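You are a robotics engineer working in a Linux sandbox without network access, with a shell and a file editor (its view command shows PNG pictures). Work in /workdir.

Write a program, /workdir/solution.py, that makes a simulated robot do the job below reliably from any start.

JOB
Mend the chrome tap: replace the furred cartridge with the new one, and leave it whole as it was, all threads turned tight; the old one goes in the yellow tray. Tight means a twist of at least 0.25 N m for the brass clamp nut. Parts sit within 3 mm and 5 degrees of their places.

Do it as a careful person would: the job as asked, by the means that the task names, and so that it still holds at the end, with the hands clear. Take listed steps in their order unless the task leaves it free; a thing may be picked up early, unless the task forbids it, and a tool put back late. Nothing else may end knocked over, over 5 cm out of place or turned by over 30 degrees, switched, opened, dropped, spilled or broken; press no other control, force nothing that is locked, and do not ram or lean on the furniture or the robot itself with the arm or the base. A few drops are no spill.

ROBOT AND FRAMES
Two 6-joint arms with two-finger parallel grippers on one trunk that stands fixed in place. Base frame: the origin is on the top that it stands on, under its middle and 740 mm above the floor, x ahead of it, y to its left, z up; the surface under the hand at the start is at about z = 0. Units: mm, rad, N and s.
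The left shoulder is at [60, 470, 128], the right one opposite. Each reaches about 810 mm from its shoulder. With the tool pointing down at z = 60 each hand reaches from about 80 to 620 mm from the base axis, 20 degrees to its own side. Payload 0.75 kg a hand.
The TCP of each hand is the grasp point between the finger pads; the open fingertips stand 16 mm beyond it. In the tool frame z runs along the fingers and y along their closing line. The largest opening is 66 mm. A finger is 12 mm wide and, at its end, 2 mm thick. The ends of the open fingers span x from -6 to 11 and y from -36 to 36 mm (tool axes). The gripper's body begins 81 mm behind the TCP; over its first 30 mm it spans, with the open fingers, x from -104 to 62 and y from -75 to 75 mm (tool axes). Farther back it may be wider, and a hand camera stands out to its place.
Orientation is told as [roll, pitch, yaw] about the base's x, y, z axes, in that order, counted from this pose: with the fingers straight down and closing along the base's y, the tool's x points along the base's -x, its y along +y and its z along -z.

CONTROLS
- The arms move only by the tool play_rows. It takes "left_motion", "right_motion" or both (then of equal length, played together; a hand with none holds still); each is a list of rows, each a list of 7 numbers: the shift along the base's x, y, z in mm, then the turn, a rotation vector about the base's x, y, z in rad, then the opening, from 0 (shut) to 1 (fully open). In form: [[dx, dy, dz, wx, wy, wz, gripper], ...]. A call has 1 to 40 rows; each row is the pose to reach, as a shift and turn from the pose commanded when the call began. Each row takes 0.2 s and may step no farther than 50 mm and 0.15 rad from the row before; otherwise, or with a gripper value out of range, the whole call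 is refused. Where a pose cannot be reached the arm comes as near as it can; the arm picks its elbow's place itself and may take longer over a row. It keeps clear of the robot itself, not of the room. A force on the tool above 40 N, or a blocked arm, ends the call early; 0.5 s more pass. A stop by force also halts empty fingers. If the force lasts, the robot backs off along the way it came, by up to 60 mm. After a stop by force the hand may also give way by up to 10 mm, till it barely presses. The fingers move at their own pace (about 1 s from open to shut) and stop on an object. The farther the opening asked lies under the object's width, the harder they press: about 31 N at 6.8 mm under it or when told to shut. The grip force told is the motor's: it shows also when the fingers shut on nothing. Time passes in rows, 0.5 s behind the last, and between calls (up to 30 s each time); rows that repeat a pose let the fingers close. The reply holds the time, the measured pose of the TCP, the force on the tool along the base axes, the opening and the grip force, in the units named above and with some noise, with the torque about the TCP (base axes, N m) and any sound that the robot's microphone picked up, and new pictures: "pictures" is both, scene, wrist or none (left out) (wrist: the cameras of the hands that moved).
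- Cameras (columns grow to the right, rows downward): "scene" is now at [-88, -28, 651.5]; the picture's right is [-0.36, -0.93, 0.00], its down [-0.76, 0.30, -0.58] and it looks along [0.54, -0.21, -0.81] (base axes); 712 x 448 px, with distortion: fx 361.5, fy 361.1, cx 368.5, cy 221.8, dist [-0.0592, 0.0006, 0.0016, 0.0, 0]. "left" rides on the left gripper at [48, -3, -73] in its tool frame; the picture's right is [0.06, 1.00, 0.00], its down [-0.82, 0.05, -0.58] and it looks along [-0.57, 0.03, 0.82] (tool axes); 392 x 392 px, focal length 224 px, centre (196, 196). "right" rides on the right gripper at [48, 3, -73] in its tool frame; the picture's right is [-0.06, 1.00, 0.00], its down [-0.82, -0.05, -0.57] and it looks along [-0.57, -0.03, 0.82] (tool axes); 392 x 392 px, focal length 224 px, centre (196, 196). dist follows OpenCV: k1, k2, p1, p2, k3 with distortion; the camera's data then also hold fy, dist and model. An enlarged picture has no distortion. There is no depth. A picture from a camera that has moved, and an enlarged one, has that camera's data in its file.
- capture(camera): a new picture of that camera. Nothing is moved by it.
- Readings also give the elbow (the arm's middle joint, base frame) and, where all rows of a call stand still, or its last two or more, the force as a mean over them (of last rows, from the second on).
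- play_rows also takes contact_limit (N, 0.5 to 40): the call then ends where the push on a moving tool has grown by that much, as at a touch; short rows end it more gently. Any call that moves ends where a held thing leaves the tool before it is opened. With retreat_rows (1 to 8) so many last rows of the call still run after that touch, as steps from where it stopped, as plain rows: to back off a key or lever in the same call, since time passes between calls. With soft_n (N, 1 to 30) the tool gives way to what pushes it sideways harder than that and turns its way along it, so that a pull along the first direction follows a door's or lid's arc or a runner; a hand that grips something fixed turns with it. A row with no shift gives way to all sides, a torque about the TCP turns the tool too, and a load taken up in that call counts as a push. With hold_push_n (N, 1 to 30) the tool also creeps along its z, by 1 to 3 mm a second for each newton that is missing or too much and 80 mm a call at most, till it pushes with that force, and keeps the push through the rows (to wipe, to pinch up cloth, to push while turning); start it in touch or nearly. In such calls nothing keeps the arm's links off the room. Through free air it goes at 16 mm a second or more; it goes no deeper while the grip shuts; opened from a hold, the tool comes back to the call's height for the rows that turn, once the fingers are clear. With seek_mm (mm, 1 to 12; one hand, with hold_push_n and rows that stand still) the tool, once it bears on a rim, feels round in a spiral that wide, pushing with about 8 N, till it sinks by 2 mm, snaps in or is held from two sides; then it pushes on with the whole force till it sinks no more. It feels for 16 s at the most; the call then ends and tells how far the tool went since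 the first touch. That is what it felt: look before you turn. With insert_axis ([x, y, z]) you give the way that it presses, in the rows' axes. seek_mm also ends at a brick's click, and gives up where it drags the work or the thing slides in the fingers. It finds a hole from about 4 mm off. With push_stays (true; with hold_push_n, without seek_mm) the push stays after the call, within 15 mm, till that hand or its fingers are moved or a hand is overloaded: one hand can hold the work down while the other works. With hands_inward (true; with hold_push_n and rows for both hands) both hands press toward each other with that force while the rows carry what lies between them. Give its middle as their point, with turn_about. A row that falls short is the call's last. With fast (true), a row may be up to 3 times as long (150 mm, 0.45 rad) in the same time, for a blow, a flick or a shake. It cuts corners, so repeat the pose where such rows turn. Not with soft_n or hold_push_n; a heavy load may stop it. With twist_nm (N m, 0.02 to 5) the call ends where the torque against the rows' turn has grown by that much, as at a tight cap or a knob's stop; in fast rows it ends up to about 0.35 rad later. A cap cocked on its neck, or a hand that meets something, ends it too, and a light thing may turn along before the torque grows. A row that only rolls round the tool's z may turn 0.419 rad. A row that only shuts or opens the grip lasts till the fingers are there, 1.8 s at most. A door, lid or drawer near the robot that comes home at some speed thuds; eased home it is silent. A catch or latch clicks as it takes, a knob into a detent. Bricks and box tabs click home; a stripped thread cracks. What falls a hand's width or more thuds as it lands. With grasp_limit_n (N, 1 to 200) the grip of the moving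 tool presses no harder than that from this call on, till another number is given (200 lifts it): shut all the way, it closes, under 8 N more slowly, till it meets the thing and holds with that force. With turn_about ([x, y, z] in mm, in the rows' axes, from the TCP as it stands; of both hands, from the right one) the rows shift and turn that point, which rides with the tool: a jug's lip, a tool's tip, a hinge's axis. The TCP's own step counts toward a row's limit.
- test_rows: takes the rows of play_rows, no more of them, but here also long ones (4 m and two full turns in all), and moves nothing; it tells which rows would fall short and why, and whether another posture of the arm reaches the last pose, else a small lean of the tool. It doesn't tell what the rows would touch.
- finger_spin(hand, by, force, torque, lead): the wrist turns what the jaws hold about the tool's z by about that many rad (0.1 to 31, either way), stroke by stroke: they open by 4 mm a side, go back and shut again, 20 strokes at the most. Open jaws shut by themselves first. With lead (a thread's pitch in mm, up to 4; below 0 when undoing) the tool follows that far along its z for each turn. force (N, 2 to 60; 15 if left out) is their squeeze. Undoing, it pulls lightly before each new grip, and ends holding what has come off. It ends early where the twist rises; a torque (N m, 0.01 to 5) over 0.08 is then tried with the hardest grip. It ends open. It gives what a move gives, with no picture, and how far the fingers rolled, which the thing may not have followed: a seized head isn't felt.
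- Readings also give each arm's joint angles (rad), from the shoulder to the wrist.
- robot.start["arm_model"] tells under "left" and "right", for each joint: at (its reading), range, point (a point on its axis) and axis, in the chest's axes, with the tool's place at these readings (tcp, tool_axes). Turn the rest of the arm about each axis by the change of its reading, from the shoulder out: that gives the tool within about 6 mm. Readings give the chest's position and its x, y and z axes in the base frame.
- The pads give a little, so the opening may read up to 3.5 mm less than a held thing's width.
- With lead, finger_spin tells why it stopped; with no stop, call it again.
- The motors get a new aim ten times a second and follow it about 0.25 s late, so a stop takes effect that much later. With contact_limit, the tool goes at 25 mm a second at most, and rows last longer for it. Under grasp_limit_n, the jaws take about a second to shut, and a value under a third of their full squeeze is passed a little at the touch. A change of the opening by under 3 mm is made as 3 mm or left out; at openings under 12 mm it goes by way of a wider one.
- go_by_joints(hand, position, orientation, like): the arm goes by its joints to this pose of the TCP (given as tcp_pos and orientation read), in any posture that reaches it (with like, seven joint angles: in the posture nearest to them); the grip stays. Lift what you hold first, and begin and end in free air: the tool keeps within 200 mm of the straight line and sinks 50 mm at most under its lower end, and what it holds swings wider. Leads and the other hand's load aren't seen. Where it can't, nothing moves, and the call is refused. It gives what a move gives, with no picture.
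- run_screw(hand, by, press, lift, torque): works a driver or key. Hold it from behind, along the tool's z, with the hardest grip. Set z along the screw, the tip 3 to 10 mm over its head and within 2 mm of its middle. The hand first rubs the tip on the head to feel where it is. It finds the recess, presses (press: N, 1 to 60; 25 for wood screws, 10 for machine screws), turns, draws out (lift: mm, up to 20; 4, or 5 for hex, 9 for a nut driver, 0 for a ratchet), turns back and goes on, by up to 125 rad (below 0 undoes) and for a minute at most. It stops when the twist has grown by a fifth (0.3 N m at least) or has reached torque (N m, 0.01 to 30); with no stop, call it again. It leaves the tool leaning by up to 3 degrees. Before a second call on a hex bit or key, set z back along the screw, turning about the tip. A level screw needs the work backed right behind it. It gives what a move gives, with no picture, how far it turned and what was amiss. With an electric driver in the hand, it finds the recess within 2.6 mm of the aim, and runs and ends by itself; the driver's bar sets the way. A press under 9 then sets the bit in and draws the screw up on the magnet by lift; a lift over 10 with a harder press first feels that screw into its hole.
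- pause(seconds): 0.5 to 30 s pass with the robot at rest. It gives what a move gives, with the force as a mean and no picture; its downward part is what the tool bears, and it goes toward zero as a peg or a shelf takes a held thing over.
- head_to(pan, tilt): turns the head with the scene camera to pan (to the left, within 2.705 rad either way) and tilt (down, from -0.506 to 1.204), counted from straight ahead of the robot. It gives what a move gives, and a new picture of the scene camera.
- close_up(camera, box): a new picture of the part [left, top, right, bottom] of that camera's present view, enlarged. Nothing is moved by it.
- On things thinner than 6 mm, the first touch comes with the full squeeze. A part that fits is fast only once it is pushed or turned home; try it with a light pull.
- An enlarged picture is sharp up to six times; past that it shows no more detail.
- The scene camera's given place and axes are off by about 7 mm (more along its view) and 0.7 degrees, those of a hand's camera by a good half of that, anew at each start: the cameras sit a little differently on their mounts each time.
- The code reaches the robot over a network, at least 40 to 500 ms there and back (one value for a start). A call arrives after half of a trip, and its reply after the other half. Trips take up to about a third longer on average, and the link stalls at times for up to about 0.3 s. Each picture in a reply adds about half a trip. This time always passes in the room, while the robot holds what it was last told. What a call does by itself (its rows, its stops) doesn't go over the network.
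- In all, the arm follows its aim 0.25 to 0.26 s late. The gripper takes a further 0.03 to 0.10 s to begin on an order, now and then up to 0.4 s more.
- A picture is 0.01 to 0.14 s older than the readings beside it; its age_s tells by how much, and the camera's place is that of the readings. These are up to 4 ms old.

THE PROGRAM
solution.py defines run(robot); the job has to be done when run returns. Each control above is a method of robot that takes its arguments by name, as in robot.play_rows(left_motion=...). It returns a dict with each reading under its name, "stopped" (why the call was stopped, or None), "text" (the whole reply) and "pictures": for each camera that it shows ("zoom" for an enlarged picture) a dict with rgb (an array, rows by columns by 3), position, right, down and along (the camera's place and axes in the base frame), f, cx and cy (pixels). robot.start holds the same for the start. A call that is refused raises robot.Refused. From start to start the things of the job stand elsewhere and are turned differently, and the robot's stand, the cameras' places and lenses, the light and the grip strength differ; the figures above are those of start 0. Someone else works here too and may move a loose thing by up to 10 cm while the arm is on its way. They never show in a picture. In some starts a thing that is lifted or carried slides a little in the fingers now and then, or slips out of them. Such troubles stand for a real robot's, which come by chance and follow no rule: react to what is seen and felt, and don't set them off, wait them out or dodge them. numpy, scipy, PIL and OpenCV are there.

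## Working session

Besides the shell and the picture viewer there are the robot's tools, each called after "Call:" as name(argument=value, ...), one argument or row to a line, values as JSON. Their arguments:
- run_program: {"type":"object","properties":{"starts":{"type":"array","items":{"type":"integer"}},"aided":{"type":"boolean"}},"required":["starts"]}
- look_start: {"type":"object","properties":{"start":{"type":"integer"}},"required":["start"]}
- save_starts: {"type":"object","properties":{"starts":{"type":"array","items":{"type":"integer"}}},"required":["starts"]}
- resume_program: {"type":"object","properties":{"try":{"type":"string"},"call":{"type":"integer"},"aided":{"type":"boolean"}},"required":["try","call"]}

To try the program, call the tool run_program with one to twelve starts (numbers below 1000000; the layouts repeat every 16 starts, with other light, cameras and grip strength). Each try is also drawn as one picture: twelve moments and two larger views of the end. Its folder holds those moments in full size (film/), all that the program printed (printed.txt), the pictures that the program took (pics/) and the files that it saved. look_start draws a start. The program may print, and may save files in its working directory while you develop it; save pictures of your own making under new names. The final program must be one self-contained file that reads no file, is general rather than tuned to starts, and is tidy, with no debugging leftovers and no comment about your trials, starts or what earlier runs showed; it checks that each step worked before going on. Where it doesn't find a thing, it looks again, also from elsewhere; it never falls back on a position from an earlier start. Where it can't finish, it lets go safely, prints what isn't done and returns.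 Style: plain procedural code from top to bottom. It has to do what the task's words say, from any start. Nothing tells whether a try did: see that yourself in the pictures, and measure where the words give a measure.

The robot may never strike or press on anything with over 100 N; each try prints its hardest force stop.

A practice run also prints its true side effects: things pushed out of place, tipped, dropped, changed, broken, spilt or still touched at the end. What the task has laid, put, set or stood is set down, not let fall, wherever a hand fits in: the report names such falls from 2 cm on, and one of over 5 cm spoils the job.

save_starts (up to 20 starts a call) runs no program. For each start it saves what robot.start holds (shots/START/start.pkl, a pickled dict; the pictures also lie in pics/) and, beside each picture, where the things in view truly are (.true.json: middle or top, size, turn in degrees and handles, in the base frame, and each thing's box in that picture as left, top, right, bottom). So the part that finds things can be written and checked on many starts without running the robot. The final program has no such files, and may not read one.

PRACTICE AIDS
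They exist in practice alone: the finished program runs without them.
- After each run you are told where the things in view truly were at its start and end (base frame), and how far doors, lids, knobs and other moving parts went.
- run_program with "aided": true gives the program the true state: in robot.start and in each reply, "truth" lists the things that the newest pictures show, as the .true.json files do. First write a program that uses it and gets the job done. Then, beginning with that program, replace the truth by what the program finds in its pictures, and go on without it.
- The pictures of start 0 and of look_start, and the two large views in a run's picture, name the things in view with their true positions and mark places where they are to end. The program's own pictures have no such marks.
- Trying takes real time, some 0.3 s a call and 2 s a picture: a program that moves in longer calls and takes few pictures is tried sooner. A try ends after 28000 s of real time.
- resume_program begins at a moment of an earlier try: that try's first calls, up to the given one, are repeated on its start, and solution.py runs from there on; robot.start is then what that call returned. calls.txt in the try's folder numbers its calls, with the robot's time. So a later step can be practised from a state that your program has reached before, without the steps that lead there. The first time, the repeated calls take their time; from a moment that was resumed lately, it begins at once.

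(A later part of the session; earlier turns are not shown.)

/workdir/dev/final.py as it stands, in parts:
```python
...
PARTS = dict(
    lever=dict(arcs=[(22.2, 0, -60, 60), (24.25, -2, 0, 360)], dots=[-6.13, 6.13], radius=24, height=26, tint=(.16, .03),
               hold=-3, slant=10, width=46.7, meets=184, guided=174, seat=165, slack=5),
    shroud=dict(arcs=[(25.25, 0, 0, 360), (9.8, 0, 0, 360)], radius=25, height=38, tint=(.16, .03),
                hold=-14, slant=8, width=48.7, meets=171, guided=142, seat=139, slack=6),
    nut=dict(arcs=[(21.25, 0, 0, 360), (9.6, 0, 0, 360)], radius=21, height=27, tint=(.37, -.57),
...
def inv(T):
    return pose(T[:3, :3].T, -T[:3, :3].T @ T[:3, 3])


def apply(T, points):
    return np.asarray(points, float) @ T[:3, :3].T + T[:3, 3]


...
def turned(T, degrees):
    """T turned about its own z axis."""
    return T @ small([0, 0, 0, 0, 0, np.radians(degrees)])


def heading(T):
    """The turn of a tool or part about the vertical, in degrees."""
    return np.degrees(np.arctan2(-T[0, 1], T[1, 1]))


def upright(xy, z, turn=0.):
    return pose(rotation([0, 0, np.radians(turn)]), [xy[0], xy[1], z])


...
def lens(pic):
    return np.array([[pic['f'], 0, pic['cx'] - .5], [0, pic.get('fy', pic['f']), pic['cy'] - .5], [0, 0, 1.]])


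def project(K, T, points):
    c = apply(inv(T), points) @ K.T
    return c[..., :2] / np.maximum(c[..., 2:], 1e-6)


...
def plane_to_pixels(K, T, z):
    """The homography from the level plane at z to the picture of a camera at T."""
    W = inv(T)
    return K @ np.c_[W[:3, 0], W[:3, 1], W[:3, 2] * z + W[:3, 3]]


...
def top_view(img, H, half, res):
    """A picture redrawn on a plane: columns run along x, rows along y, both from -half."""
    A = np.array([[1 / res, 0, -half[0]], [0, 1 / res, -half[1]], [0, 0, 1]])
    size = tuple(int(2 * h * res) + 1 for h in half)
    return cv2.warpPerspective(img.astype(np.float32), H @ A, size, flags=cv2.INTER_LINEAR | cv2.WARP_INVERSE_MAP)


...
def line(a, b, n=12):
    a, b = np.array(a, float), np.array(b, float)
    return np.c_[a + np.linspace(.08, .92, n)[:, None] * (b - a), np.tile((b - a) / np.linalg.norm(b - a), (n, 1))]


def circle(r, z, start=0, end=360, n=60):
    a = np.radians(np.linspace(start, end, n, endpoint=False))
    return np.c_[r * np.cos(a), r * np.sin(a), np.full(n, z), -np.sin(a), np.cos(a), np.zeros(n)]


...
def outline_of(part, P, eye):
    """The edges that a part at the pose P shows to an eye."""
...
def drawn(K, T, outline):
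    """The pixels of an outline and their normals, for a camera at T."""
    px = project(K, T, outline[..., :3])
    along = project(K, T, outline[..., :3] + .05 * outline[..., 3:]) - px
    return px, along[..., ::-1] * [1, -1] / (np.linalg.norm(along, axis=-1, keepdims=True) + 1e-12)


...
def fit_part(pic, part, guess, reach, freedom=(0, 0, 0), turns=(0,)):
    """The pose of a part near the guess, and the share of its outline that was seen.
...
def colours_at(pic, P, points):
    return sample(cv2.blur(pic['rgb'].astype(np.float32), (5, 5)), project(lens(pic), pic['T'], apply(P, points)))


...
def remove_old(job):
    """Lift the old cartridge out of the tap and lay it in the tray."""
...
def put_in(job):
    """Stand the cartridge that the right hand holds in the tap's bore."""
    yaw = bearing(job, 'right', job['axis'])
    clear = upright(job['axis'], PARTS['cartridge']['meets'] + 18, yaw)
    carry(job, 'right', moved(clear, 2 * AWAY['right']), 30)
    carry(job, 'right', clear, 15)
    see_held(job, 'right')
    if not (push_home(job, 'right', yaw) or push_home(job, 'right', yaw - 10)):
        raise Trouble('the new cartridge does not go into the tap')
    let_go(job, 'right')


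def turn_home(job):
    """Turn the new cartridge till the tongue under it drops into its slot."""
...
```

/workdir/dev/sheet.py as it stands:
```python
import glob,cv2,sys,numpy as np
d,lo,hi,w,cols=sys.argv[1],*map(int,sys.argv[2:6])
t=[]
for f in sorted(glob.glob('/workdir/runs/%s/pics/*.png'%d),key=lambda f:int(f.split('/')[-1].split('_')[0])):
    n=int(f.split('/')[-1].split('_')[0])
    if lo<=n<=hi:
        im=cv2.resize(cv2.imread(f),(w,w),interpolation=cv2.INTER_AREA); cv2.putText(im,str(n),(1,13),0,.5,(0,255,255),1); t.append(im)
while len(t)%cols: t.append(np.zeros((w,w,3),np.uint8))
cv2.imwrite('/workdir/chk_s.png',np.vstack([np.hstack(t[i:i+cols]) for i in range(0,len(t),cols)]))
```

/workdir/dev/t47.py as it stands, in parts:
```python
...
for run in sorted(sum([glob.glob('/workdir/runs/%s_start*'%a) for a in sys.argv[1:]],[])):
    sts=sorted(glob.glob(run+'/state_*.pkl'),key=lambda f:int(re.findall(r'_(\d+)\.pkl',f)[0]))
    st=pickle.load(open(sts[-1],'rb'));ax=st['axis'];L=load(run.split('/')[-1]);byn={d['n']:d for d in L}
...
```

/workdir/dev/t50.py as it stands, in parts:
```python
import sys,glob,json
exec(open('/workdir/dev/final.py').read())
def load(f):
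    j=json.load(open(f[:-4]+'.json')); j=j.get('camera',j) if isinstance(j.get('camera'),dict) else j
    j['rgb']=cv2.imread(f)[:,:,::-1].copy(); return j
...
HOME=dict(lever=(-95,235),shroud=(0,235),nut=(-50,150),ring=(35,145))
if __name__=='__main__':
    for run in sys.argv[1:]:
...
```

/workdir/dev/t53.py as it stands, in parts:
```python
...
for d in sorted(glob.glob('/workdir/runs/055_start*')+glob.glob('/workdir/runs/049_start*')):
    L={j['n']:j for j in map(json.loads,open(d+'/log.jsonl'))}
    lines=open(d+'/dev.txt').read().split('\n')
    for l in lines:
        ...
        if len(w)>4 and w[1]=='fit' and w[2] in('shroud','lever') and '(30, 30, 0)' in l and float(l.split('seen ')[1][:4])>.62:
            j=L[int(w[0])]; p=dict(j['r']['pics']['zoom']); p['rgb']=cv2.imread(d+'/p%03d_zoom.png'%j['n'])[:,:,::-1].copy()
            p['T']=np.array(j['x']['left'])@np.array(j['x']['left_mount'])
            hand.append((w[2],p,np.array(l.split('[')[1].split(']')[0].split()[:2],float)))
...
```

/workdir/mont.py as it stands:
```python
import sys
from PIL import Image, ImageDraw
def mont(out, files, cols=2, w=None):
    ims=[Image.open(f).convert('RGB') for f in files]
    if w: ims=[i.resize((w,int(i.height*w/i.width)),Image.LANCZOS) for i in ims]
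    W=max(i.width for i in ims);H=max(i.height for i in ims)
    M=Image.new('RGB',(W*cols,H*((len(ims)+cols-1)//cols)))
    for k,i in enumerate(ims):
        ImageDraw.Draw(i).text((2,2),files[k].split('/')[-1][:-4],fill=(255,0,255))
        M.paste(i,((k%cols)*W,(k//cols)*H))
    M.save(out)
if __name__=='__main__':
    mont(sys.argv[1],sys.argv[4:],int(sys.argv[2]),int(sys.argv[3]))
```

```bash
cd /workdir/dev; cat > t60.py <<'E'
# dataset of stem pictures -> /tmp/stems.pkl
import glob,json,re,pickle,cv2,numpy as np,os
out=[]
for d in sorted(glob.glob('/workdir/runs/0[345]*_start*')):
    if not os.path.exists(d+'/dev.txt') or not os.path.exists(d+'/log.jsonl'): continue
    txt=open(d+'/dev.txt').read()
    m=re.search(r'== turn_home(.*?)(== refit|$)',txt,re.S)
    if not m: continue
    ns=[int(n) for n in re.findall(r'(\d+)   fit stem',m.group(1))]
    L={}
    for l in open(d+'/log.jsonl'):
        n=int(l[6:l.index(',')])
        if n in ns or n+2 in ns: L[n]=json.loads(l)
    st=[f for f in glob.glob(d+'/state_*.pkl')]
    st=[f for f in st if int(f.split('_')[-1][:-4])<ns[0]] if ns else []
    if not st: continue
    axis=pickle.load(open(max(st,key=lambda f:int(f.split('_')[-1][:-4])),'rb'))['axis']
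    for n in ns:
        e=L[n];tr=e['r'].get('truth');tr=tr['things'] if isinstance(tr,dict) else tr
        t=[t for t in tr or [] if t['name']=='new cartridge' and 'centre' in t]
        if not t or 'zoom' not in e['r']['pics']: continue
        p=dict(e['r']['pics']['zoom']);p['rgb']=cv2.imread(d+'/p%03d_zoom.png'%n)[:,:,::-1].copy()
        p['T']=np.array(e['x']['left'])@np.array(e['x']['left_mount'])
        out.append(dict(id='%s/%d'%(d.split('/')[-1].replace('_start','_'),n),pic=p,axis=axis,yaw=t[0]['yaw'],z=t[0]['centre'][2],tilt=t[0]['tilt']))
pickle.dump(out,open('/tmp/stems.pkl','wb'));print(len(out),out[0]['pic']['rgb'].shape,out[-1]['pic']['f'])
E
python3 t60.py; cat > t61.py <<'E'
import pickle,sys
exec(open('/workdir/dev/final.py').read())
from multiprocessing import Pool
D=pickle.load(open('/tmp/stems.pkl','rb'))
def old(c):
    pic=c['pic']
    P, seen = fit_part(pic, PARTS['stem'], upright(c['axis'],146), (4, 4, 3), (.01, .01, .05), range(0, 90, 6))
    eye = apply(inv(P), pic['T'][:3, 3])
    along_y, along_x = colours_at(pic, P, [(0, 6.3 * np.sign(eye[1]), 0), (6.3 * np.sign(eye[0]), 0, 0)]).sum(1)
    return turned(P, 90 * (along_x < along_y)),seen
def report(f):
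    with Pool(8) as p: R=p.map(f,D)
    e=np.array([(heading(P)-c['yaw']-90+90)%180-90 for (P,s),c in zip(R,D)]);s=np.array([r[1] for r in R])
    dz=np.array([P[2,3]-c['z']-25.5 for (P,_),c in zip(R,D)])
    print('yaw med %.1f mad %.1f >3: %d >6: %d | dz med %.1f sd %.1f >2: %d | seen min %.2f 5%% %.2f'%(np.median(e),np.median(abs(e-np.median(e))),(abs(e)>3).sum(),(abs(e)>6).sum(),np.median(dz),dz.std(),(abs(dz-np.median(dz))>2).sum(),s.min(),np.percentile(s,5)))
    print([(c['id'],int(a),round(b,2)) for c,a,b in zip(D,e,s) if abs(a)>4][:20])
    return R,e,dz
if __name__=='__main__':
    R,e,dz=report(old)
    ims=[]
    for i in np.r_[np.argsort(-abs(e))[:6],np.argsort(abs(e))[:6]]:
        c=D[i];pic=c['pic'];P=R[i][0];mid=project(lens(pic),pic['T'],P[:3,3])
        im=cv2.resize(cv2.getRectSubPix(pic['rgb'][:,:,::-1].copy(),(220,220),tuple(map(float,mid))),None,fx=1.55,fy=1.55,interpolation=cv2.INTER_CUBIC)
        for q in drawn(lens(pic),pic['T'],outline_of(PARTS['stem'],P,pic['T'][:3,3]))[0]: cv2.circle(im,tuple(np.round((q-mid+110)*1.55).astype(int).tolist()),1,(0,255,0),-1)
        ims.append(im)
    cv2.imwrite('/workdir/chk.png',np.vstack([np.hstack(ims[i:i+4]) for i in (0,4,8)]))
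E
nproc; time OMP_NUM_THREADS=1 OPENBLAS_NUM_THREADS=1 python3 t61.py
```

```text
216 (392, 392, 3) 675.0
2
yaw med -0.0 mad 0.6 >3: 21 >6: 20 | dz med -1.2 sd 2.7 >2: 49 | seen min 0.57 5% 0.66
[('031_8/214', -46, np.float64(0.62)), ('035_101/395', 68, np.float64(0.57)), ('035_101/400', 61, np.float64(0.6)), ('035_101/405', 69, np.float64(0.69)), ('035_103/326', 59, np.float64(0.63)), ('035_103/331', 46, np.float64(0.63)), ('035_103/336', 68, np.float64(0.65)), ('035_104/353', 73, np.float64(0.72)), ('035_110/397', 9, np.float64(0.8)), ('039_119/311', 66, np.float64(0.66)), ('039_123/329', 10, np.float64(0.74)), ('040_124/353', 33, np.float64(0.69)), ('040_133/313', 46, np.float64(0.59)), ('046_140/338', 38, np.float64(0.58)), ('049_149/330', 61, np.float64(0.6)), ('049_149/335', 33, np.float64(0.66)), ('049_155/326', 37, np.float64(0.67)), ('055_161/348', 15, np.float64(0.77)), ('055_165/323', 65, np.float64(0.66)), ('058_1018/340', 15, np.float64(0.76))]
real	1m54.247s
user	3m23.938s
sys	0m18.735s
```

View /workdir/chk.png

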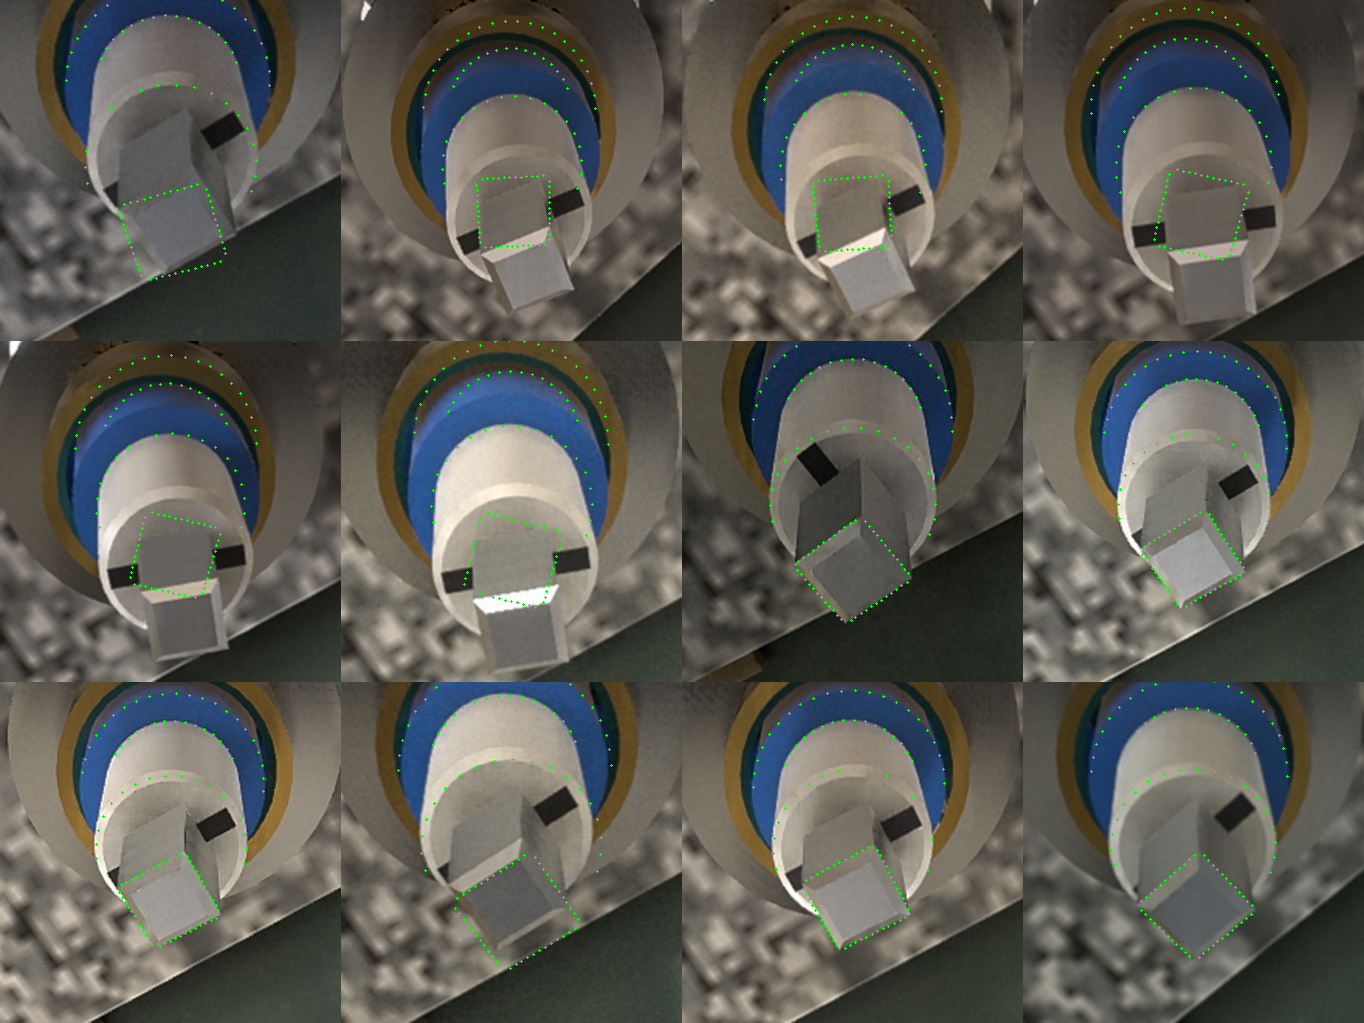

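```bash
cd /workdir/dev; cat > t62.py <<'E'
exec(open('t61.py').read().split("if __name__")[0])
_o=outline_of
def outline_of(part,P,eye):
    o=_o(part,P,eye)
    if 'bars' not in part: return o
    w,a,b=part['bars']
    e=np.vstack([line(p,q,part['n']) for s in(-1,1) for p,q in (((w,s*a,0),(w,s*b,0)),((-w,s*a,0),(-w,s*b,0)),((-w,s*b,0),(w,s*b,0)))])
    return np.vstack([o,np.c_[apply(P,e[:,:3]),e[:,3:]@P[:3,:3].T]])
def bars(c):
    part=dict(PARTS['stem'],bars=(1.3,4.6,8.1),n=8)
    return fit_part(c['pic'], part, upright(c['axis'],146), (1.5, 1.5, 3), (.015, .015, .05), range(0, 180, 6))
def tight(c):
    pic=c['pic']
    P, seen = fit_part(pic, PARTS['stem'], upright(c['axis'],146), (1.5, 1.5, 3), (.01, .01, .05), range(0, 90, 6))
    eye = apply(inv(P), pic['T'][:3, 3])
    along_y, along_x = colours_at(pic, P, [(0, 6.3 * np.sign(eye[1]), 0), (6.3 * np.sign(eye[0]), 0, 0)]).sum(1)
    return turned(P, 90 * (along_x < along_y)),seen
if __name__=='__main__':
    print([(c['id'],c['yaw']) for c in D if c['z']>120 and abs(c['yaw']%180-90)<8], [(c['id'],c['yaw']) for c in D if c['z']<120 and abs(c['yaw']%180-90)>4],sorted(set(c['z'] for c in D)))
    for f in (tight,bars):
        R,e,dz=report(f)
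    xy=np.array([r[0][:2,3]-c['axis'] for r,c in zip(R,D)]);print(xy.mean(0),xy.std(0),abs(xy).max(0))
    # mean top view of the neck
    tops=[]
    for (P,s),c,a in zip(R,D,e):
        if abs(a)<2 and s>.7: tops.append(top_view(c['pic']['rgb'],plane_to_pixels(lens(c['pic']),inv(P)@c['pic']['T'],0),(12,12),20))
    im=np.mean(tops,0)[:,:,::-1].astype(np.uint8).copy()
    for k in range(0,481,20): im[k,:6]=im[:6,k]=255
    cv2.imwrite('/workdir/chk.png',im)
E
time OMP_NUM_THREADS=1 OPENBLAS_NUM_THREADS=1 python3 t62.py
```

```text
[] [] [118.0, 121.0, 122.0]
yaw med -0.2 mad 0.5 >3: 11 >6: 10 | dz med -1.0 sd 1.9 >2: 35 | seen min 0.54 5% 0.75
[('031_7/226', 19, np.float64(0.54)), ('033_8/314', 14, np.float64(0.81)), ('035_101/395', 86, np.float64(0.68)), ('035_103/326', 72, np.float64(0.7)), ('035_103/331', 75, np.float64(0.73)), ('035_103/341', 13, np.float64(0.74)), ('049_149/330', 85, np.float64(0.56)), ('049_155/326', -4, np.float64(0.81)), ('049_155/361', -89, np.float64(0.76)), ('055_161/348', 16, np.float64(0.78)), ('055_161/366', 77, np.float64(0.76))]
yaw med 0.0 mad 0.5 >3: 3 >6: 3 | dz med -0.7 sd 1.7 >2: 35 | seen min 0.50 5% 0.71
[('031_1/271', 8, np.float64(0.75)), ('031_7/226', 21, np.float64(0.5)), ('035_104/367', 8, np.float64(0.75))]
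[ 0.07452638 -0.11871318] [0.83376896 0.59265443] [2.20131738 2.08826634]
real	3m40.708s
user	6m30.664s
sys	0m39.537s
```

View /workdir/chk.png

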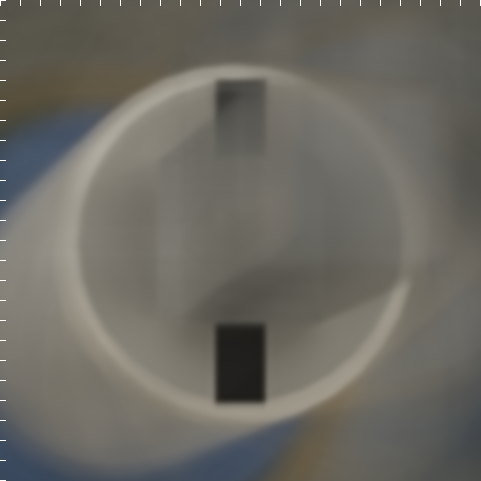

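```bash
cd /workdir/dev; cat > t63.py <<'E'
exec(open('t61.py').read().split("if __name__")[0])
def outline_of(part, P, eye):
    x, y, _ = apply(inv(P), eye)
    facing = [circle(r, z, a, b, int(np.clip(r * (b - a) / 100, 16, 70))) for r, z, a, b in part.get('arcs', [])]
    fixed=[]
    for a, b, y0, z in part.get('boxes', []):
        corners = [(a, y0+b, z), (-a, y0+b, z), (-a, y0-b, z), (a, y0-b, z)]
        fixed += [line(corners[i - 1], corners[i]) for i in range(4)]
    groups = (turned(P, np.degrees(np.arctan2(y, x))), facing), (P, fixed)
    return np.vstack([np.c_[apply(Q, edge[:, :3]), edge[:, 3:] @ Q[:3, :3].T] for Q, edges in groups for edge in edges])
B=[(4.2,4.2,0,13.8),(1.22,1.95,6.15,0),(1.22,1.95,-6.15,0)]
def a(c):
    part=dict(PARTS['stem'],boxes=B)
    return fit_part(c['pic'], part, upright(c['axis'],146), (1.8, 1.8, 3), (.015, .015, .05), range(0, 180, 6))
def b(c):
    part=dict(arcs=PARTS['stem']['arcs']+[(8.2,0,-110,110)],boxes=B)
    return fit_part(c['pic'], part, upright(c['axis'],146), (1.8, 1.8, 3), (.015, .015, .05), range(0, 180, 6))
if __name__=='__main__':
    for f in (a,b):
        R,e,dz=report(f)
        print(np.percentile([r[1] for r in R],[1,2,5,10,50]))
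E
time OMP_NUM_THREADS=1 OPENBLAS_NUM_THREADS=1 python3 t63.py
```

```text
yaw med -0.1 mad 0.5 >3: 14 >6: 2 | dz med -0.3 sd 2.2 >2: 61 | seen min 0.47 5% 0.68
[('031_7/226', 28, np.float64(0.47)), ('035_104/367', 8, np.float64(0.72)), ('039_122/329', 4, np.float64(0.69)), ('040_130/317', -5, np.float64(0.71)), ('040_131/325', 4, np.float64(0.64))]
[0.62338308 0.63333333 0.67910448 0.70149254 0.7761194 ]
yaw med -0.0 mad 0.6 >3: 14 >6: 2 | dz med -0.8 sd 2.0 >2: 57 | seen min 0.50 5% 0.69
[('031_7/226', 27, np.float64(0.5)), ('035_104/367', 8, np.float64(0.7)), ('039_122/329', 4, np.float64(0.71)), ('040_130/317', -4, np.float64(0.71)), ('040_131/325', 4, np.float64(0.66))]
[0.64657534 0.66940639 0.69406393 0.70547945 0.77625571]
real	6m29.757s
user	11m45.679s
sys	0m59.136s
```

```bash
cd /workdir; for s in 056_start1007 057_start1023; do ls runs/$s/pics | grep png | cut -d_ -f1 | tr '\n' ' ' | cut -c110-260; done; python3 dev/sheet.py 057_start1023 255 345 230 6; cp chk_s.png chk.png;  python3 dev/sheet.py 056_start1007 255 345 230 6; python3 -c "
import cv2,numpy as np
cv2.imwrite('/workdir/chk.png',np.vstack([cv2.imread('/workdir/chk.png'),cv2.imread('/workdir/chk_s.png')]))"; grep -h "grip cartridge" runs/05[58]_*/dev.txt | awk 'NR%2==1' | cut -c1-130; sed -n '/== remove_old/,/== lay_in/p' runs/058_start1023/dev.txt | cut -c1-150
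```

```text
06 132 139 152 203 213 220 234 250 257 267 271 285 286 290 313 318 320 329 330 334 337 345 349 352 367 377 380 400 402 407 410 418 423 427 439 447 452 
15 138 145 157 204 214 222 237 253 260 268 273 288 289 293 314 320 322 331 332 336 339 346 351 354 364 375 377 395 397 403 406 414 418 422 437 444 450 
238 grip cartridge p [  1.3   1.4 142.5] o [  0.1 -35.3  55.8] F [5.6, 7.7, 1.3] Tz -0.02 w 16.5 q6 0.05
241 grip cartridge p [  2.6   3.  142.4] o [ -0.2 -35.   58. ] F [1.4, 2.4, 6.5] Tz 0.01 w 16.6 q6 -0.08
236 grip cartridge p [ -0.2   3.5 139.9] o [  0.  -35.1  66.9] F [-1.1, -2.4, 1.2] Tz -0.01 w 16.3 q6 -0.04
251 grip cartridge p [  0.2   3.2 142.4] o [ -0.  -34.9  57.2] F [-4.0, -6.6, 1.3] Tz -0.02 w 16.3 q6 -0.02
228 grip cartridge p [  0.4   3.6 142.4] o [ -0.1 -35.5  57.2] F [-2.7, -2.1, 1.7] Tz -0.01 w 16.3 q6 -0.02
290 grip cartridge p [  96.8 -128.4   72.4] o [  0.2 -27.6  41.4] F [-7.3, -5.7, 1.0] Tz 0.03 w 16.3 q6 -0.01
276 grip cartridge p [ -51.5 -164.5   71.7] o [ -0.1 -28.2  52.9] F [2.2, 1.8, 4.8] Tz -0.06 w 16.5 q6 -0.05
276 grip cartridge p [  70.3 -144.4   71.5] o [ -0.1 -28.1  41. ] F [1.8, 1.9, 4.9] Tz 0.02 w 16.6 q6 0.02
283 grip cartridge p [  82.2 -156.7   70.4] o [  0.2 -28.   43.4] F [0.9, 0.9, 2.4] Tz -0.05 w 16.6 q6 0.10
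278 grip cartridge p [  68.  -149.8   70.3] o [  0.1 -27.8  41. ] F [-0.5, -1.1, 5.0] Tz 0.05 w 16.3 q6 -0.02
278 grip cartridge p [ -28.4 -143.6   71. ] o [  0.2 -28.   48.8] F [-1.3, -0.8, 2.6] Tz 0.04 w 16.5 q6 0.04
288 grip cartridge p [ -26.8 -226.9   71.8] o [  0.2 -28.   43.1] F [2.1, 0.9, 0.6] Tz -0.06 w 16.5 q6 -0.09
284 grip cartridge p [  -8.6 -222.7   72. ] o [ -0.3 -28.1  42.2] F [1.5, 0.0, 6.4] Tz -0.05 w 16.6 q6 0.03
279 grip cartridge p [  81.4 -159.9   71.2] o [  0.1 -28.   43.2] F [2.1, 1.5, 5.8] Tz 0.0 w 16.6 q6 0.10
289 grip cartridge p [  66.4 -149.9   71.2] o [ -0.1 -27.8  42. ] F [3.0, 1.9, 5.7] Tz 0.01 w 16.6 q6 -0.06
281 grip cartridge p [ -23.9 -142.8   71.2] o [ -0.  -27.7  49. ] F [0.9, 0.9, 5.5] Tz 0.01 w 16.6 q6 0.04
341 grip cartridge p [ -20.9 -164.2   71.3] o [  0.3 -28.   49. ] F [1.3, 0.7, 5.6] Tz 0.03 w 16.5 q6 -0.12
287 == remove_old
289   spots tray [[-148.0, -222.0]]
289   fit tray (35, 35, 0) [-141.5 -211.8   39. ] lean [0. 0.] yaw 0 seen 0.96 | T  [250, -175, 24] y-90 t0
293   fit stem (4, 4, 4) [  2.   -1.7 144.7] lean [ 0. -0.] yaw -0 seen 0.90 | T new [367, -124, 49] y-20 t0 fur [389, 41, 118] y-89 t0
300 grip cartridge p [  3.3   2.  142.1] o [  0.1 -34.6  57.6] F [-6.8, -9.1, -0.1] Tz 0.01 w 16.2 q6 -0.06
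311   creep True 11 calls, miss [ 0.6 -0.7 -2.5] Fz -6.6
314   fit cartridge (10, 2, 10) [  0.6  -1.  196.8] lean [-0.3 -0.8] yaw 58 seen 0.87 | T new [367, -124, 49] y-20 t0 fur [388, 42, 170] y-89 t1
314   held [ 2.3 -0.  -5.5] yaw 58.0
315 == lay_in_tray
```

View /workdir/chk.png

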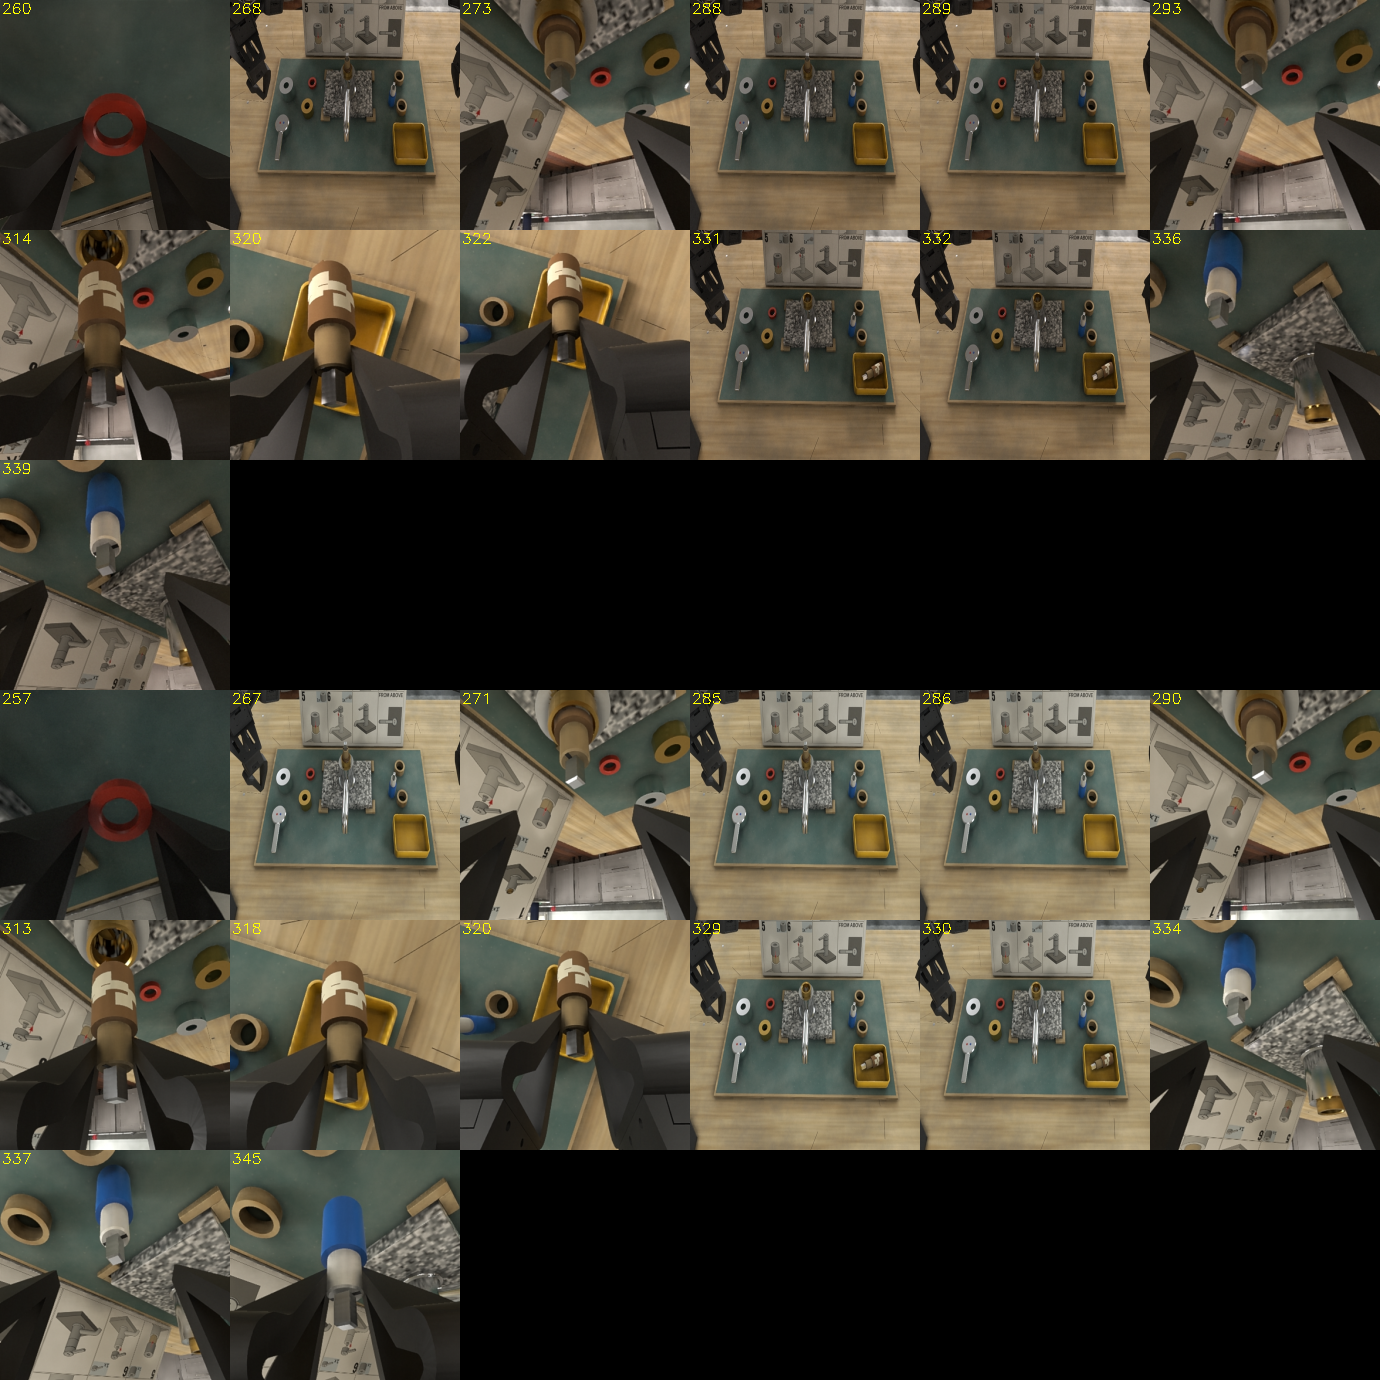

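```bash
cd /workdir; awk '/close_up|capture/{n++} n>=35 && n<=39' runs/057_start1023/calls.txt | tr '\n' ';'; ls runs/057_start1023/pics | grep -E "zoom.png" | sed -n 34,41p | tr '\n' ' '; cat > solution.py <<'E'
def run(robot):
    s=robot.start
    print({k:s[k] for k in s if k.startswith('right')}, s['text'][:300])
    robot.close_up(camera='right',box=[49,0,343,294])
    robot.close_up(camera='scene',box=[290,90,440,190])
E
```

```text
234 360.5 s close_up;235 362.2 s play_rows;236 363.5 s play_rows;237 364.8 s play_rows;238 366.1 s play_rows;239 367.5 s play_rows;240 369.1 s play_rows;241 371.3 s play_rows;242 372.9 s play_rows;243 374.6 s play_rows;244 376.2 s play_rows;245 377.7 s play_rows;246 379.6 s play_rows;247 382.7 s play_rows;248 383.1 s close_up;249 384.1 s close_up;250 387.4 s play_rows;251 389.3 s play_rows;252 390.7 s pause;253 391.1 s close_up;254 392.9 s play_rows;255 394.2 s play_rows;256 395.5 s play_rows;257 397.0 s play_rows;258 398.8 s play_rows;259 400.0 s play_rows;260 401.1 s play_rows;261 402.2 s play_rows;262 403.3 s play_rows;263 404.4 s play_rows;264 405.5 s play_rows;265 406.6 s play_rows;266 407.7 s play_rows;267 408.9 s play_rows;268 410.0 s play_rows;269 411.1 s play_rows;270 412.2 s play_rows;271 413.5 s play_rows;272 414.9 s pause;273 415.3 s close_up;274 418.0 s play_rows;275 419.9 s play_rows;276 423.6 s play_rows;277 425.0 s pause;268_zoom.png 273_zoom.png 288_zoom.png 289_zoom.png 293_zoom.png 314_zoom.png 320_zoom.png 331_zoom.png 
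```

Call:
resume_program(
  try="057_start1023",
  call=241,
  aided=true,
)

```text
start 1023: the program ran to its end; ended at 373 s after 2 calls; force stops 0; side effects: none; picture: runs/059_start1023/film.png
truly, at the start (base frame, mm): new cartridge middle [367.0, -124.0, 49.0], turned -20.0 degrees; chrome shroud middle [390.0, 40.0, 120.0], turned -90.0 degrees; chrome tap lever middle [357.0, 40.0, 152.0], turned -90.0 degrees; yellow tray top [250.0, -175.0, 13.0], turned -90.0 degrees; yellow tray middle [250.0, -175.0, 24.0], turned -90.0 degrees; mixer tap body middle [344.0, 40.0, 62.0], turned -90.0 degrees; plumbing job board middle [350.0, 40.0, 14.0], turned -90.0 degrees; tap leaflet middle [623.0, 23.0, 133.0], turned -90.0 degrees
truly, at the end (base frame, mm): new cartridge middle [367.0, -124.0, 49.0], turned -20.0 degrees; red thrust ring middle [423.0, 187.0, 14.0], turned -50.0 degrees; brass clamp nut middle [339.0, 191.0, 23.0], turned -111.0 degrees; chrome shroud middle [389.0, 275.0, 28.0], turned -90.0 degrees; chrome tap lever middle [260.0, 272.0, 22.0], turned -88.0 degrees; furred cartridge middle [389.0, 41.0, 118.0], turned -90.0 degrees; yellow tray top [250.0, -175.0, 13.0], turned -90.0 degrees; mixer tap body middle [343.0, 41.0, 62.0], turned -90.0 degrees; plumbing job board middle [350.0, 40.0, 14.0], turned -90.0 degrees; tap leaflet middle [623.0, 23.0, 133.0], turned -90.0 degrees; yellow tray middle [250.0, -175.0, 24.0], turned -90.0 degrees
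{'right_tcp_pos': [394.7, 38.1, 138.3], 'right_orientation': [0.042, -0.599, 0.995], 'right_contact_force': [-2.4, -4.2, -1.5], 'right_mean force': [-1.2, -2.2, -0.75], 'right_wrist_torque': [0.18, -0.01, -0.05], 'right_gripper_width': 66.1, 'right_grasp_force': 0.1, 'right_joint angles': [0.97, 0.524, 0.0, 1.232, 0.08, 0.792, -0.079], 'right_elbow': [173.9, -304.2, 358.1], "right joints allow a turn about the tool's z of": [3.142, -2.967]} clock: 371.3
left_tcp_pos: [259.6, 279.7, 227.9]
left_orientation: [-0.007, 0.012, -0.701]
left_contact_force: [2.5, -2.3, -0.5]
left_mean force: [2.64, -2.8, 0.48]
left_wrist_torque: [-0.04, -0.07, 0.02]
left_gripper_width: 65.8
left_grasp_force: 0.1
left_joint angles: [0.757, -0.267, 0.0, 1.855, 0
```

Call:
resume_program(
  try="057_start1023",
  call=240,
)

```text
start 1023: the program ran to its end; ended at 370 s after 2 calls; force stops 0; side effects: tp old is still touched; picture: runs/060_start1023/film.png
truly, at the start (base frame, mm): new cartridge middle [367.0, -124.0, 49.0], turned -20.0 degrees; chrome shroud middle [390.0, 40.0, 120.0], turned -90.0 degrees; chrome tap lever middle [357.0, 40.0, 152.0], turned -90.0 degrees; yellow tray top [250.0, -175.0, 13.0], turned -90.0 degrees; yellow tray middle [250.0, -175.0, 24.0], turned -90.0 degrees; mixer tap body middle [344.0, 40.0, 62.0], turned -90.0 degrees; plumbing job board middle [350.0, 40.0, 14.0], turned -90.0 degrees; tap leaflet middle [623.0, 23.0, 133.0], turned -90.0 degrees
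truly, at the end (base frame, mm): new cartridge middle [367.0, -124.0, 49.0], turned -20.0 degrees; red thrust ring middle [423.0, 187.0, 14.0], turned -50.0 degrees; brass clamp nut middle [339.0, 191.0, 23.0], turned -111.0 degrees; chrome shroud middle [389.0, 275.0, 28.0], turned -90.0 degrees; chrome tap lever middle [260.0, 272.0, 22.0], turned -88.0 degrees; furred cartridge middle [389.0, 41.0, 118.0], turned -90.0 degrees; yellow tray top [250.0, -175.0, 13.0], turned -90.0 degrees; mixer tap body middle [343.0, 41.0, 62.0], turned -90.0 degrees; plumbing job board middle [350.0, 40.0, 14.0], turned -90.0 degrees; tap leaflet middle [623.0, 23.0, 133.0], turned -90.0 degrees; yellow tray middle [250.0, -175.0, 24.0], turned -90.0 degrees
{'right_tcp_pos': [394.4, 38.6, 138.5], 'right_orientation': [0.045, -0.6, 0.995], 'right_contact_force': [-3.8, -5.2, 0.6], 'right_mean force': [-2.68, -3.68, 1.66], 'right_wrist_torque': [0.27, -0.1, -0.06], 'right_gripper_width': 19.7, 'right_grasp_force': 33.4, 'right_joint angles': [0.97, 0.524, 0.0, 1.232, 0.084, 0.789, -0.08], 'right_elbow': [173.9, -304.2, 358.1], "right joints allow a turn about the tool's z of": [3.142, -2.967]} clock: 369.1
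left_tcp_pos: [259.6, 279.7, 227.8]
left_orientation: [-0.007, 0.012, -0.701]
left_contact_force: [2.8, -2.5, -0.4]
left_mean force: [2.9, -3.04, 0.59]
left_wrist_torque: [-0.05, -0.07, 0.02]
left_gripper_width: 65.8
left_grasp_force: 0.1
left_joint angles: [0.757, -0.267, 0.0, 1.855, 0
```

```bash
cd /workdir; ls runs/060_start1023/pics; python3 mont.py chk.png 2 600 runs/060_start1023/pics/*zoom.png
```

```text
281_zoom.json
281_zoom.png
282_zoom.json
282_zoom.png
```

View /workdir/chk.png

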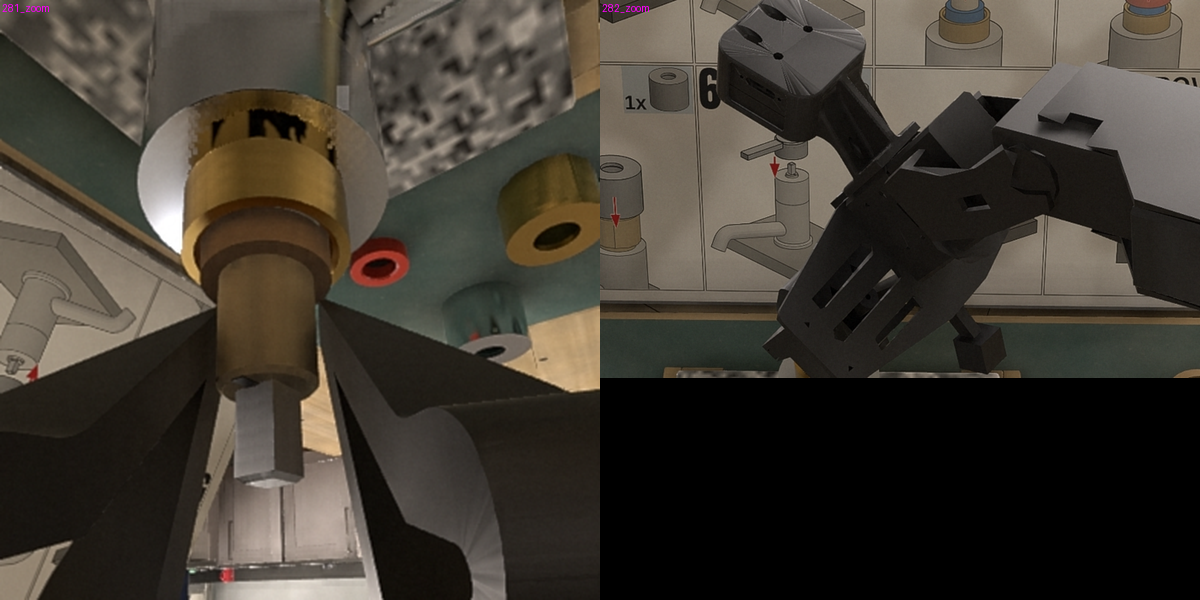

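```bash
cd /workdir/dev; cat > t64.py <<'E'
import glob,re,pickle,numpy as np,os
np.set_printoptions(precision=1,suppress=True,linewidth=200)
rows=[]
for d in sorted(glob.glob('/workdir/runs/0[345]*_start*')):
    if not os.path.exists(d+'/dev.txt') or d.split('/')[-1]<'039': continue
    t=open(d+'/dev.txt').read()
    m=re.search(r'(\d+) == remove_old.*?fit stem \(4, 4, 4\) \[(.*?)\].*?seen (\S+).*?grip cartridge.*? o \[(.*?)\].*? w (\S+)',t,re.S)
    p=re.search(r'== put_in(.*?)== turn_home',t,re.S)
    if not m or not p: continue
    ax=pickle.load(open(d+'/state_%s.pkl'%m.group(1),'rb'))['axis']
    P=np.array(m.group(2).split(),float);yaw=np.radians(float(m.group(4).split()[2]));o=P[:2]-ax
    f=np.array([np.cos(yaw),np.sin(yaw)]);l=np.array([-f[1],f[0]])
    fits=re.findall(r'fit cartridge \S+ \S+ \S+ \[(.*?)\]',p.group(1));Q=np.array(fits[-1].split(),float);q=Q[:2]-ax
    rows.append([int(d.split('start')[1])%16,o@l,o@f,P[2]-143.5,float(m.group(3)),float(m.group(5)),p.group(1).count('creep False'),q@l,q@f])
R=np.array(rows);print(len(R),R.mean(0),R.std(0));print(R[(R[:,6]>0)|(abs(R[:,1])>1.3)]);print(np.corrcoef(R[:,[1,2,3,7,8]].T).round(1))
E
python3 t64.py; echo; for r in $(ls -d ../runs/0{46,49,55,58}_*); do for p in ring nut shroud lever; do echo -n "$(sed -n "/== put_on $p/,/== [a-z]/p" $r/dev.txt | grep -c 'push 8')"; done; echo -n " "; done
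```

```text
63 [ 7.1  1.1 -0.5  1.2  0.9 16.3  0.3 -0.2  0.2] [4.5 1.  0.7 0.8 0.  0.3 0.5 0.4 1.1]
[[ 1.   2.2 -0.9  2.6  0.8 16.3  0.  -0.4  0.1]
 [ 2.   2.5 -1.2  1.9  0.9 16.4  1.  -0.4  1.9]
 [ 4.   1.1 -1.6  2.4  0.9 15.4  1.   0.3 -4.1]
 [ 8.   1.7  0.5  0.2  0.9 16.4  0.  -0.6 -1.5]
 [10.   1.6 -1.5  3.   0.9 16.4  0.  -0.2 -0.9]
 [12.   0.  -1.7  1.   0.9 16.2  1.   1.3 -0.4]
 [13.   1.5 -0.6  2.6  0.9 16.3  1.  -0.5 -0.4]
 [15.   1.8 -0.9  0.9  0.9 16.3  0.  -0.9  1.6]
 [ 0.   2.1  0.3  1.1  0.9 16.4  1.   0.3 -0.6]
 [ 1.   2.2 -0.2  1.6  0.9 16.4  1.  -0.1 -0.3]
 [ 2.   2.2 -1.6  2.7  0.9 15.5  1.  -0.1 -0.4]
 [ 3.   2.1 -0.7  0.3  0.9 16.2  1.  -0.5 -0.3]
 [ 4.   1.6 -0.   0.3  0.9 16.4  0.  -0.6 -0.1]
 [ 5.   0.4 -0.4  1.1  0.8 16.4  1.   0.1 -1.6]
 [ 7.   1.9 -0.6  2.   0.9 16.5  0.   0.3 -0.9]
 [ 8.   2.2 -0.5  2.   0.8 16.4  0.  -1.2  1.2]
 [ 9.   1.7 -1.   1.   0.9 16.2  0.  -0.2 -0.6]
 [10.   2.1 -0.5  0.4  0.9 16.4  0.   0.1  0.4]
 [11.   0.1 -0.9  0.3  0.9 16.3  1.  -0.1 -0.4]
 [13.   2.3 -0.7  1.1  0.9 16.4  1.  -0.8 -0.3]
 [ 1.   1.   0.3  0.4  0.9 16.3  1.   0.1  1. ]
 [ 2.   1.8  0.2  1.1  0.9 16.6  0.  -0.4 -0.2]
 [ 3.   1.4 -0.2  1.4  1.  16.4  1.  -0.7  2.7]
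 [ 5.   1.5  0.8  1.1  0.9 16.5  0.   0.   0.2]
 [ 7.   1.7 -0.2  1.1  0.9 16.3  0.  -0.1 -1.1]
 [ 8.   2.2 -0.7  1.5  0.9 16.4  0.  -0.3  0.1]
 [ 9.   1.6 -0.7  1.8  0.9 16.3  1.  -0.1  0.6]
 [10.   1.6 -0.2  1.2  0.9 16.4  0.   0.1  1.4]
 [ 0.   1.9 -0.6  1.2  0.9 16.3  1.   0.3  2.5]
 [ 1.   1.9 -1.6  1.9  0.9 16.3  1.   0.1  0.8]
 [ 2.   2.9 -0.7  1.9  0.9 16.3  0.  -0.3  0. ]
 [ 3.   2.5 -0.3  1.7  0.9 16.2  1.  -0.1  2.1]
 [ 4.   1.2 -0.9  1.5  0.9 16.4  1.   0.2 -0.9]
 [ 6.   1.3  0.   0.9  0.9 16.6  1.  -0.4  0.2]
 [ 7.   2.1 -0.4  1.5  0.9 16.5  0.  -0.1  0.5]
 [ 9.   1.4 -0.3  0.7  0.9 16.3  0.   0.1 -0. ]
 [ 6.   1.6  0.1  0.7  0.9 16.6  0.  -0.6  1. ]
 [10.   2.  -1.8  2.3  0.9 16.4  0.  -0.2  1.5]
 [15.  -1.9 -0.7  1.2  0.9 16.2  1.  -0.4 -1. ]]
[[ 1.  -0.1  0.3 -0.1  0.1]
 [-0.1  1.  -0.6 -0.3  0. ]
 [ 0.3 -0.6  1.   0.  -0. ]
 [-0.1 -0.3  0.   1.  -0.2]
 [ 0.1  0.  -0.  -0.2  1. ]]

1111 1111 1111 1111 1111 1111 1111 1111 1111 1111 1111 3112 1112 1111 1111 1111 1112 1111 1111 1111 1111 1111 1111 1111 1111 1111 1111 1111 1111 1111 1111 1211 1111 1111 1111 1111 1111 1111 1111 1110 
```

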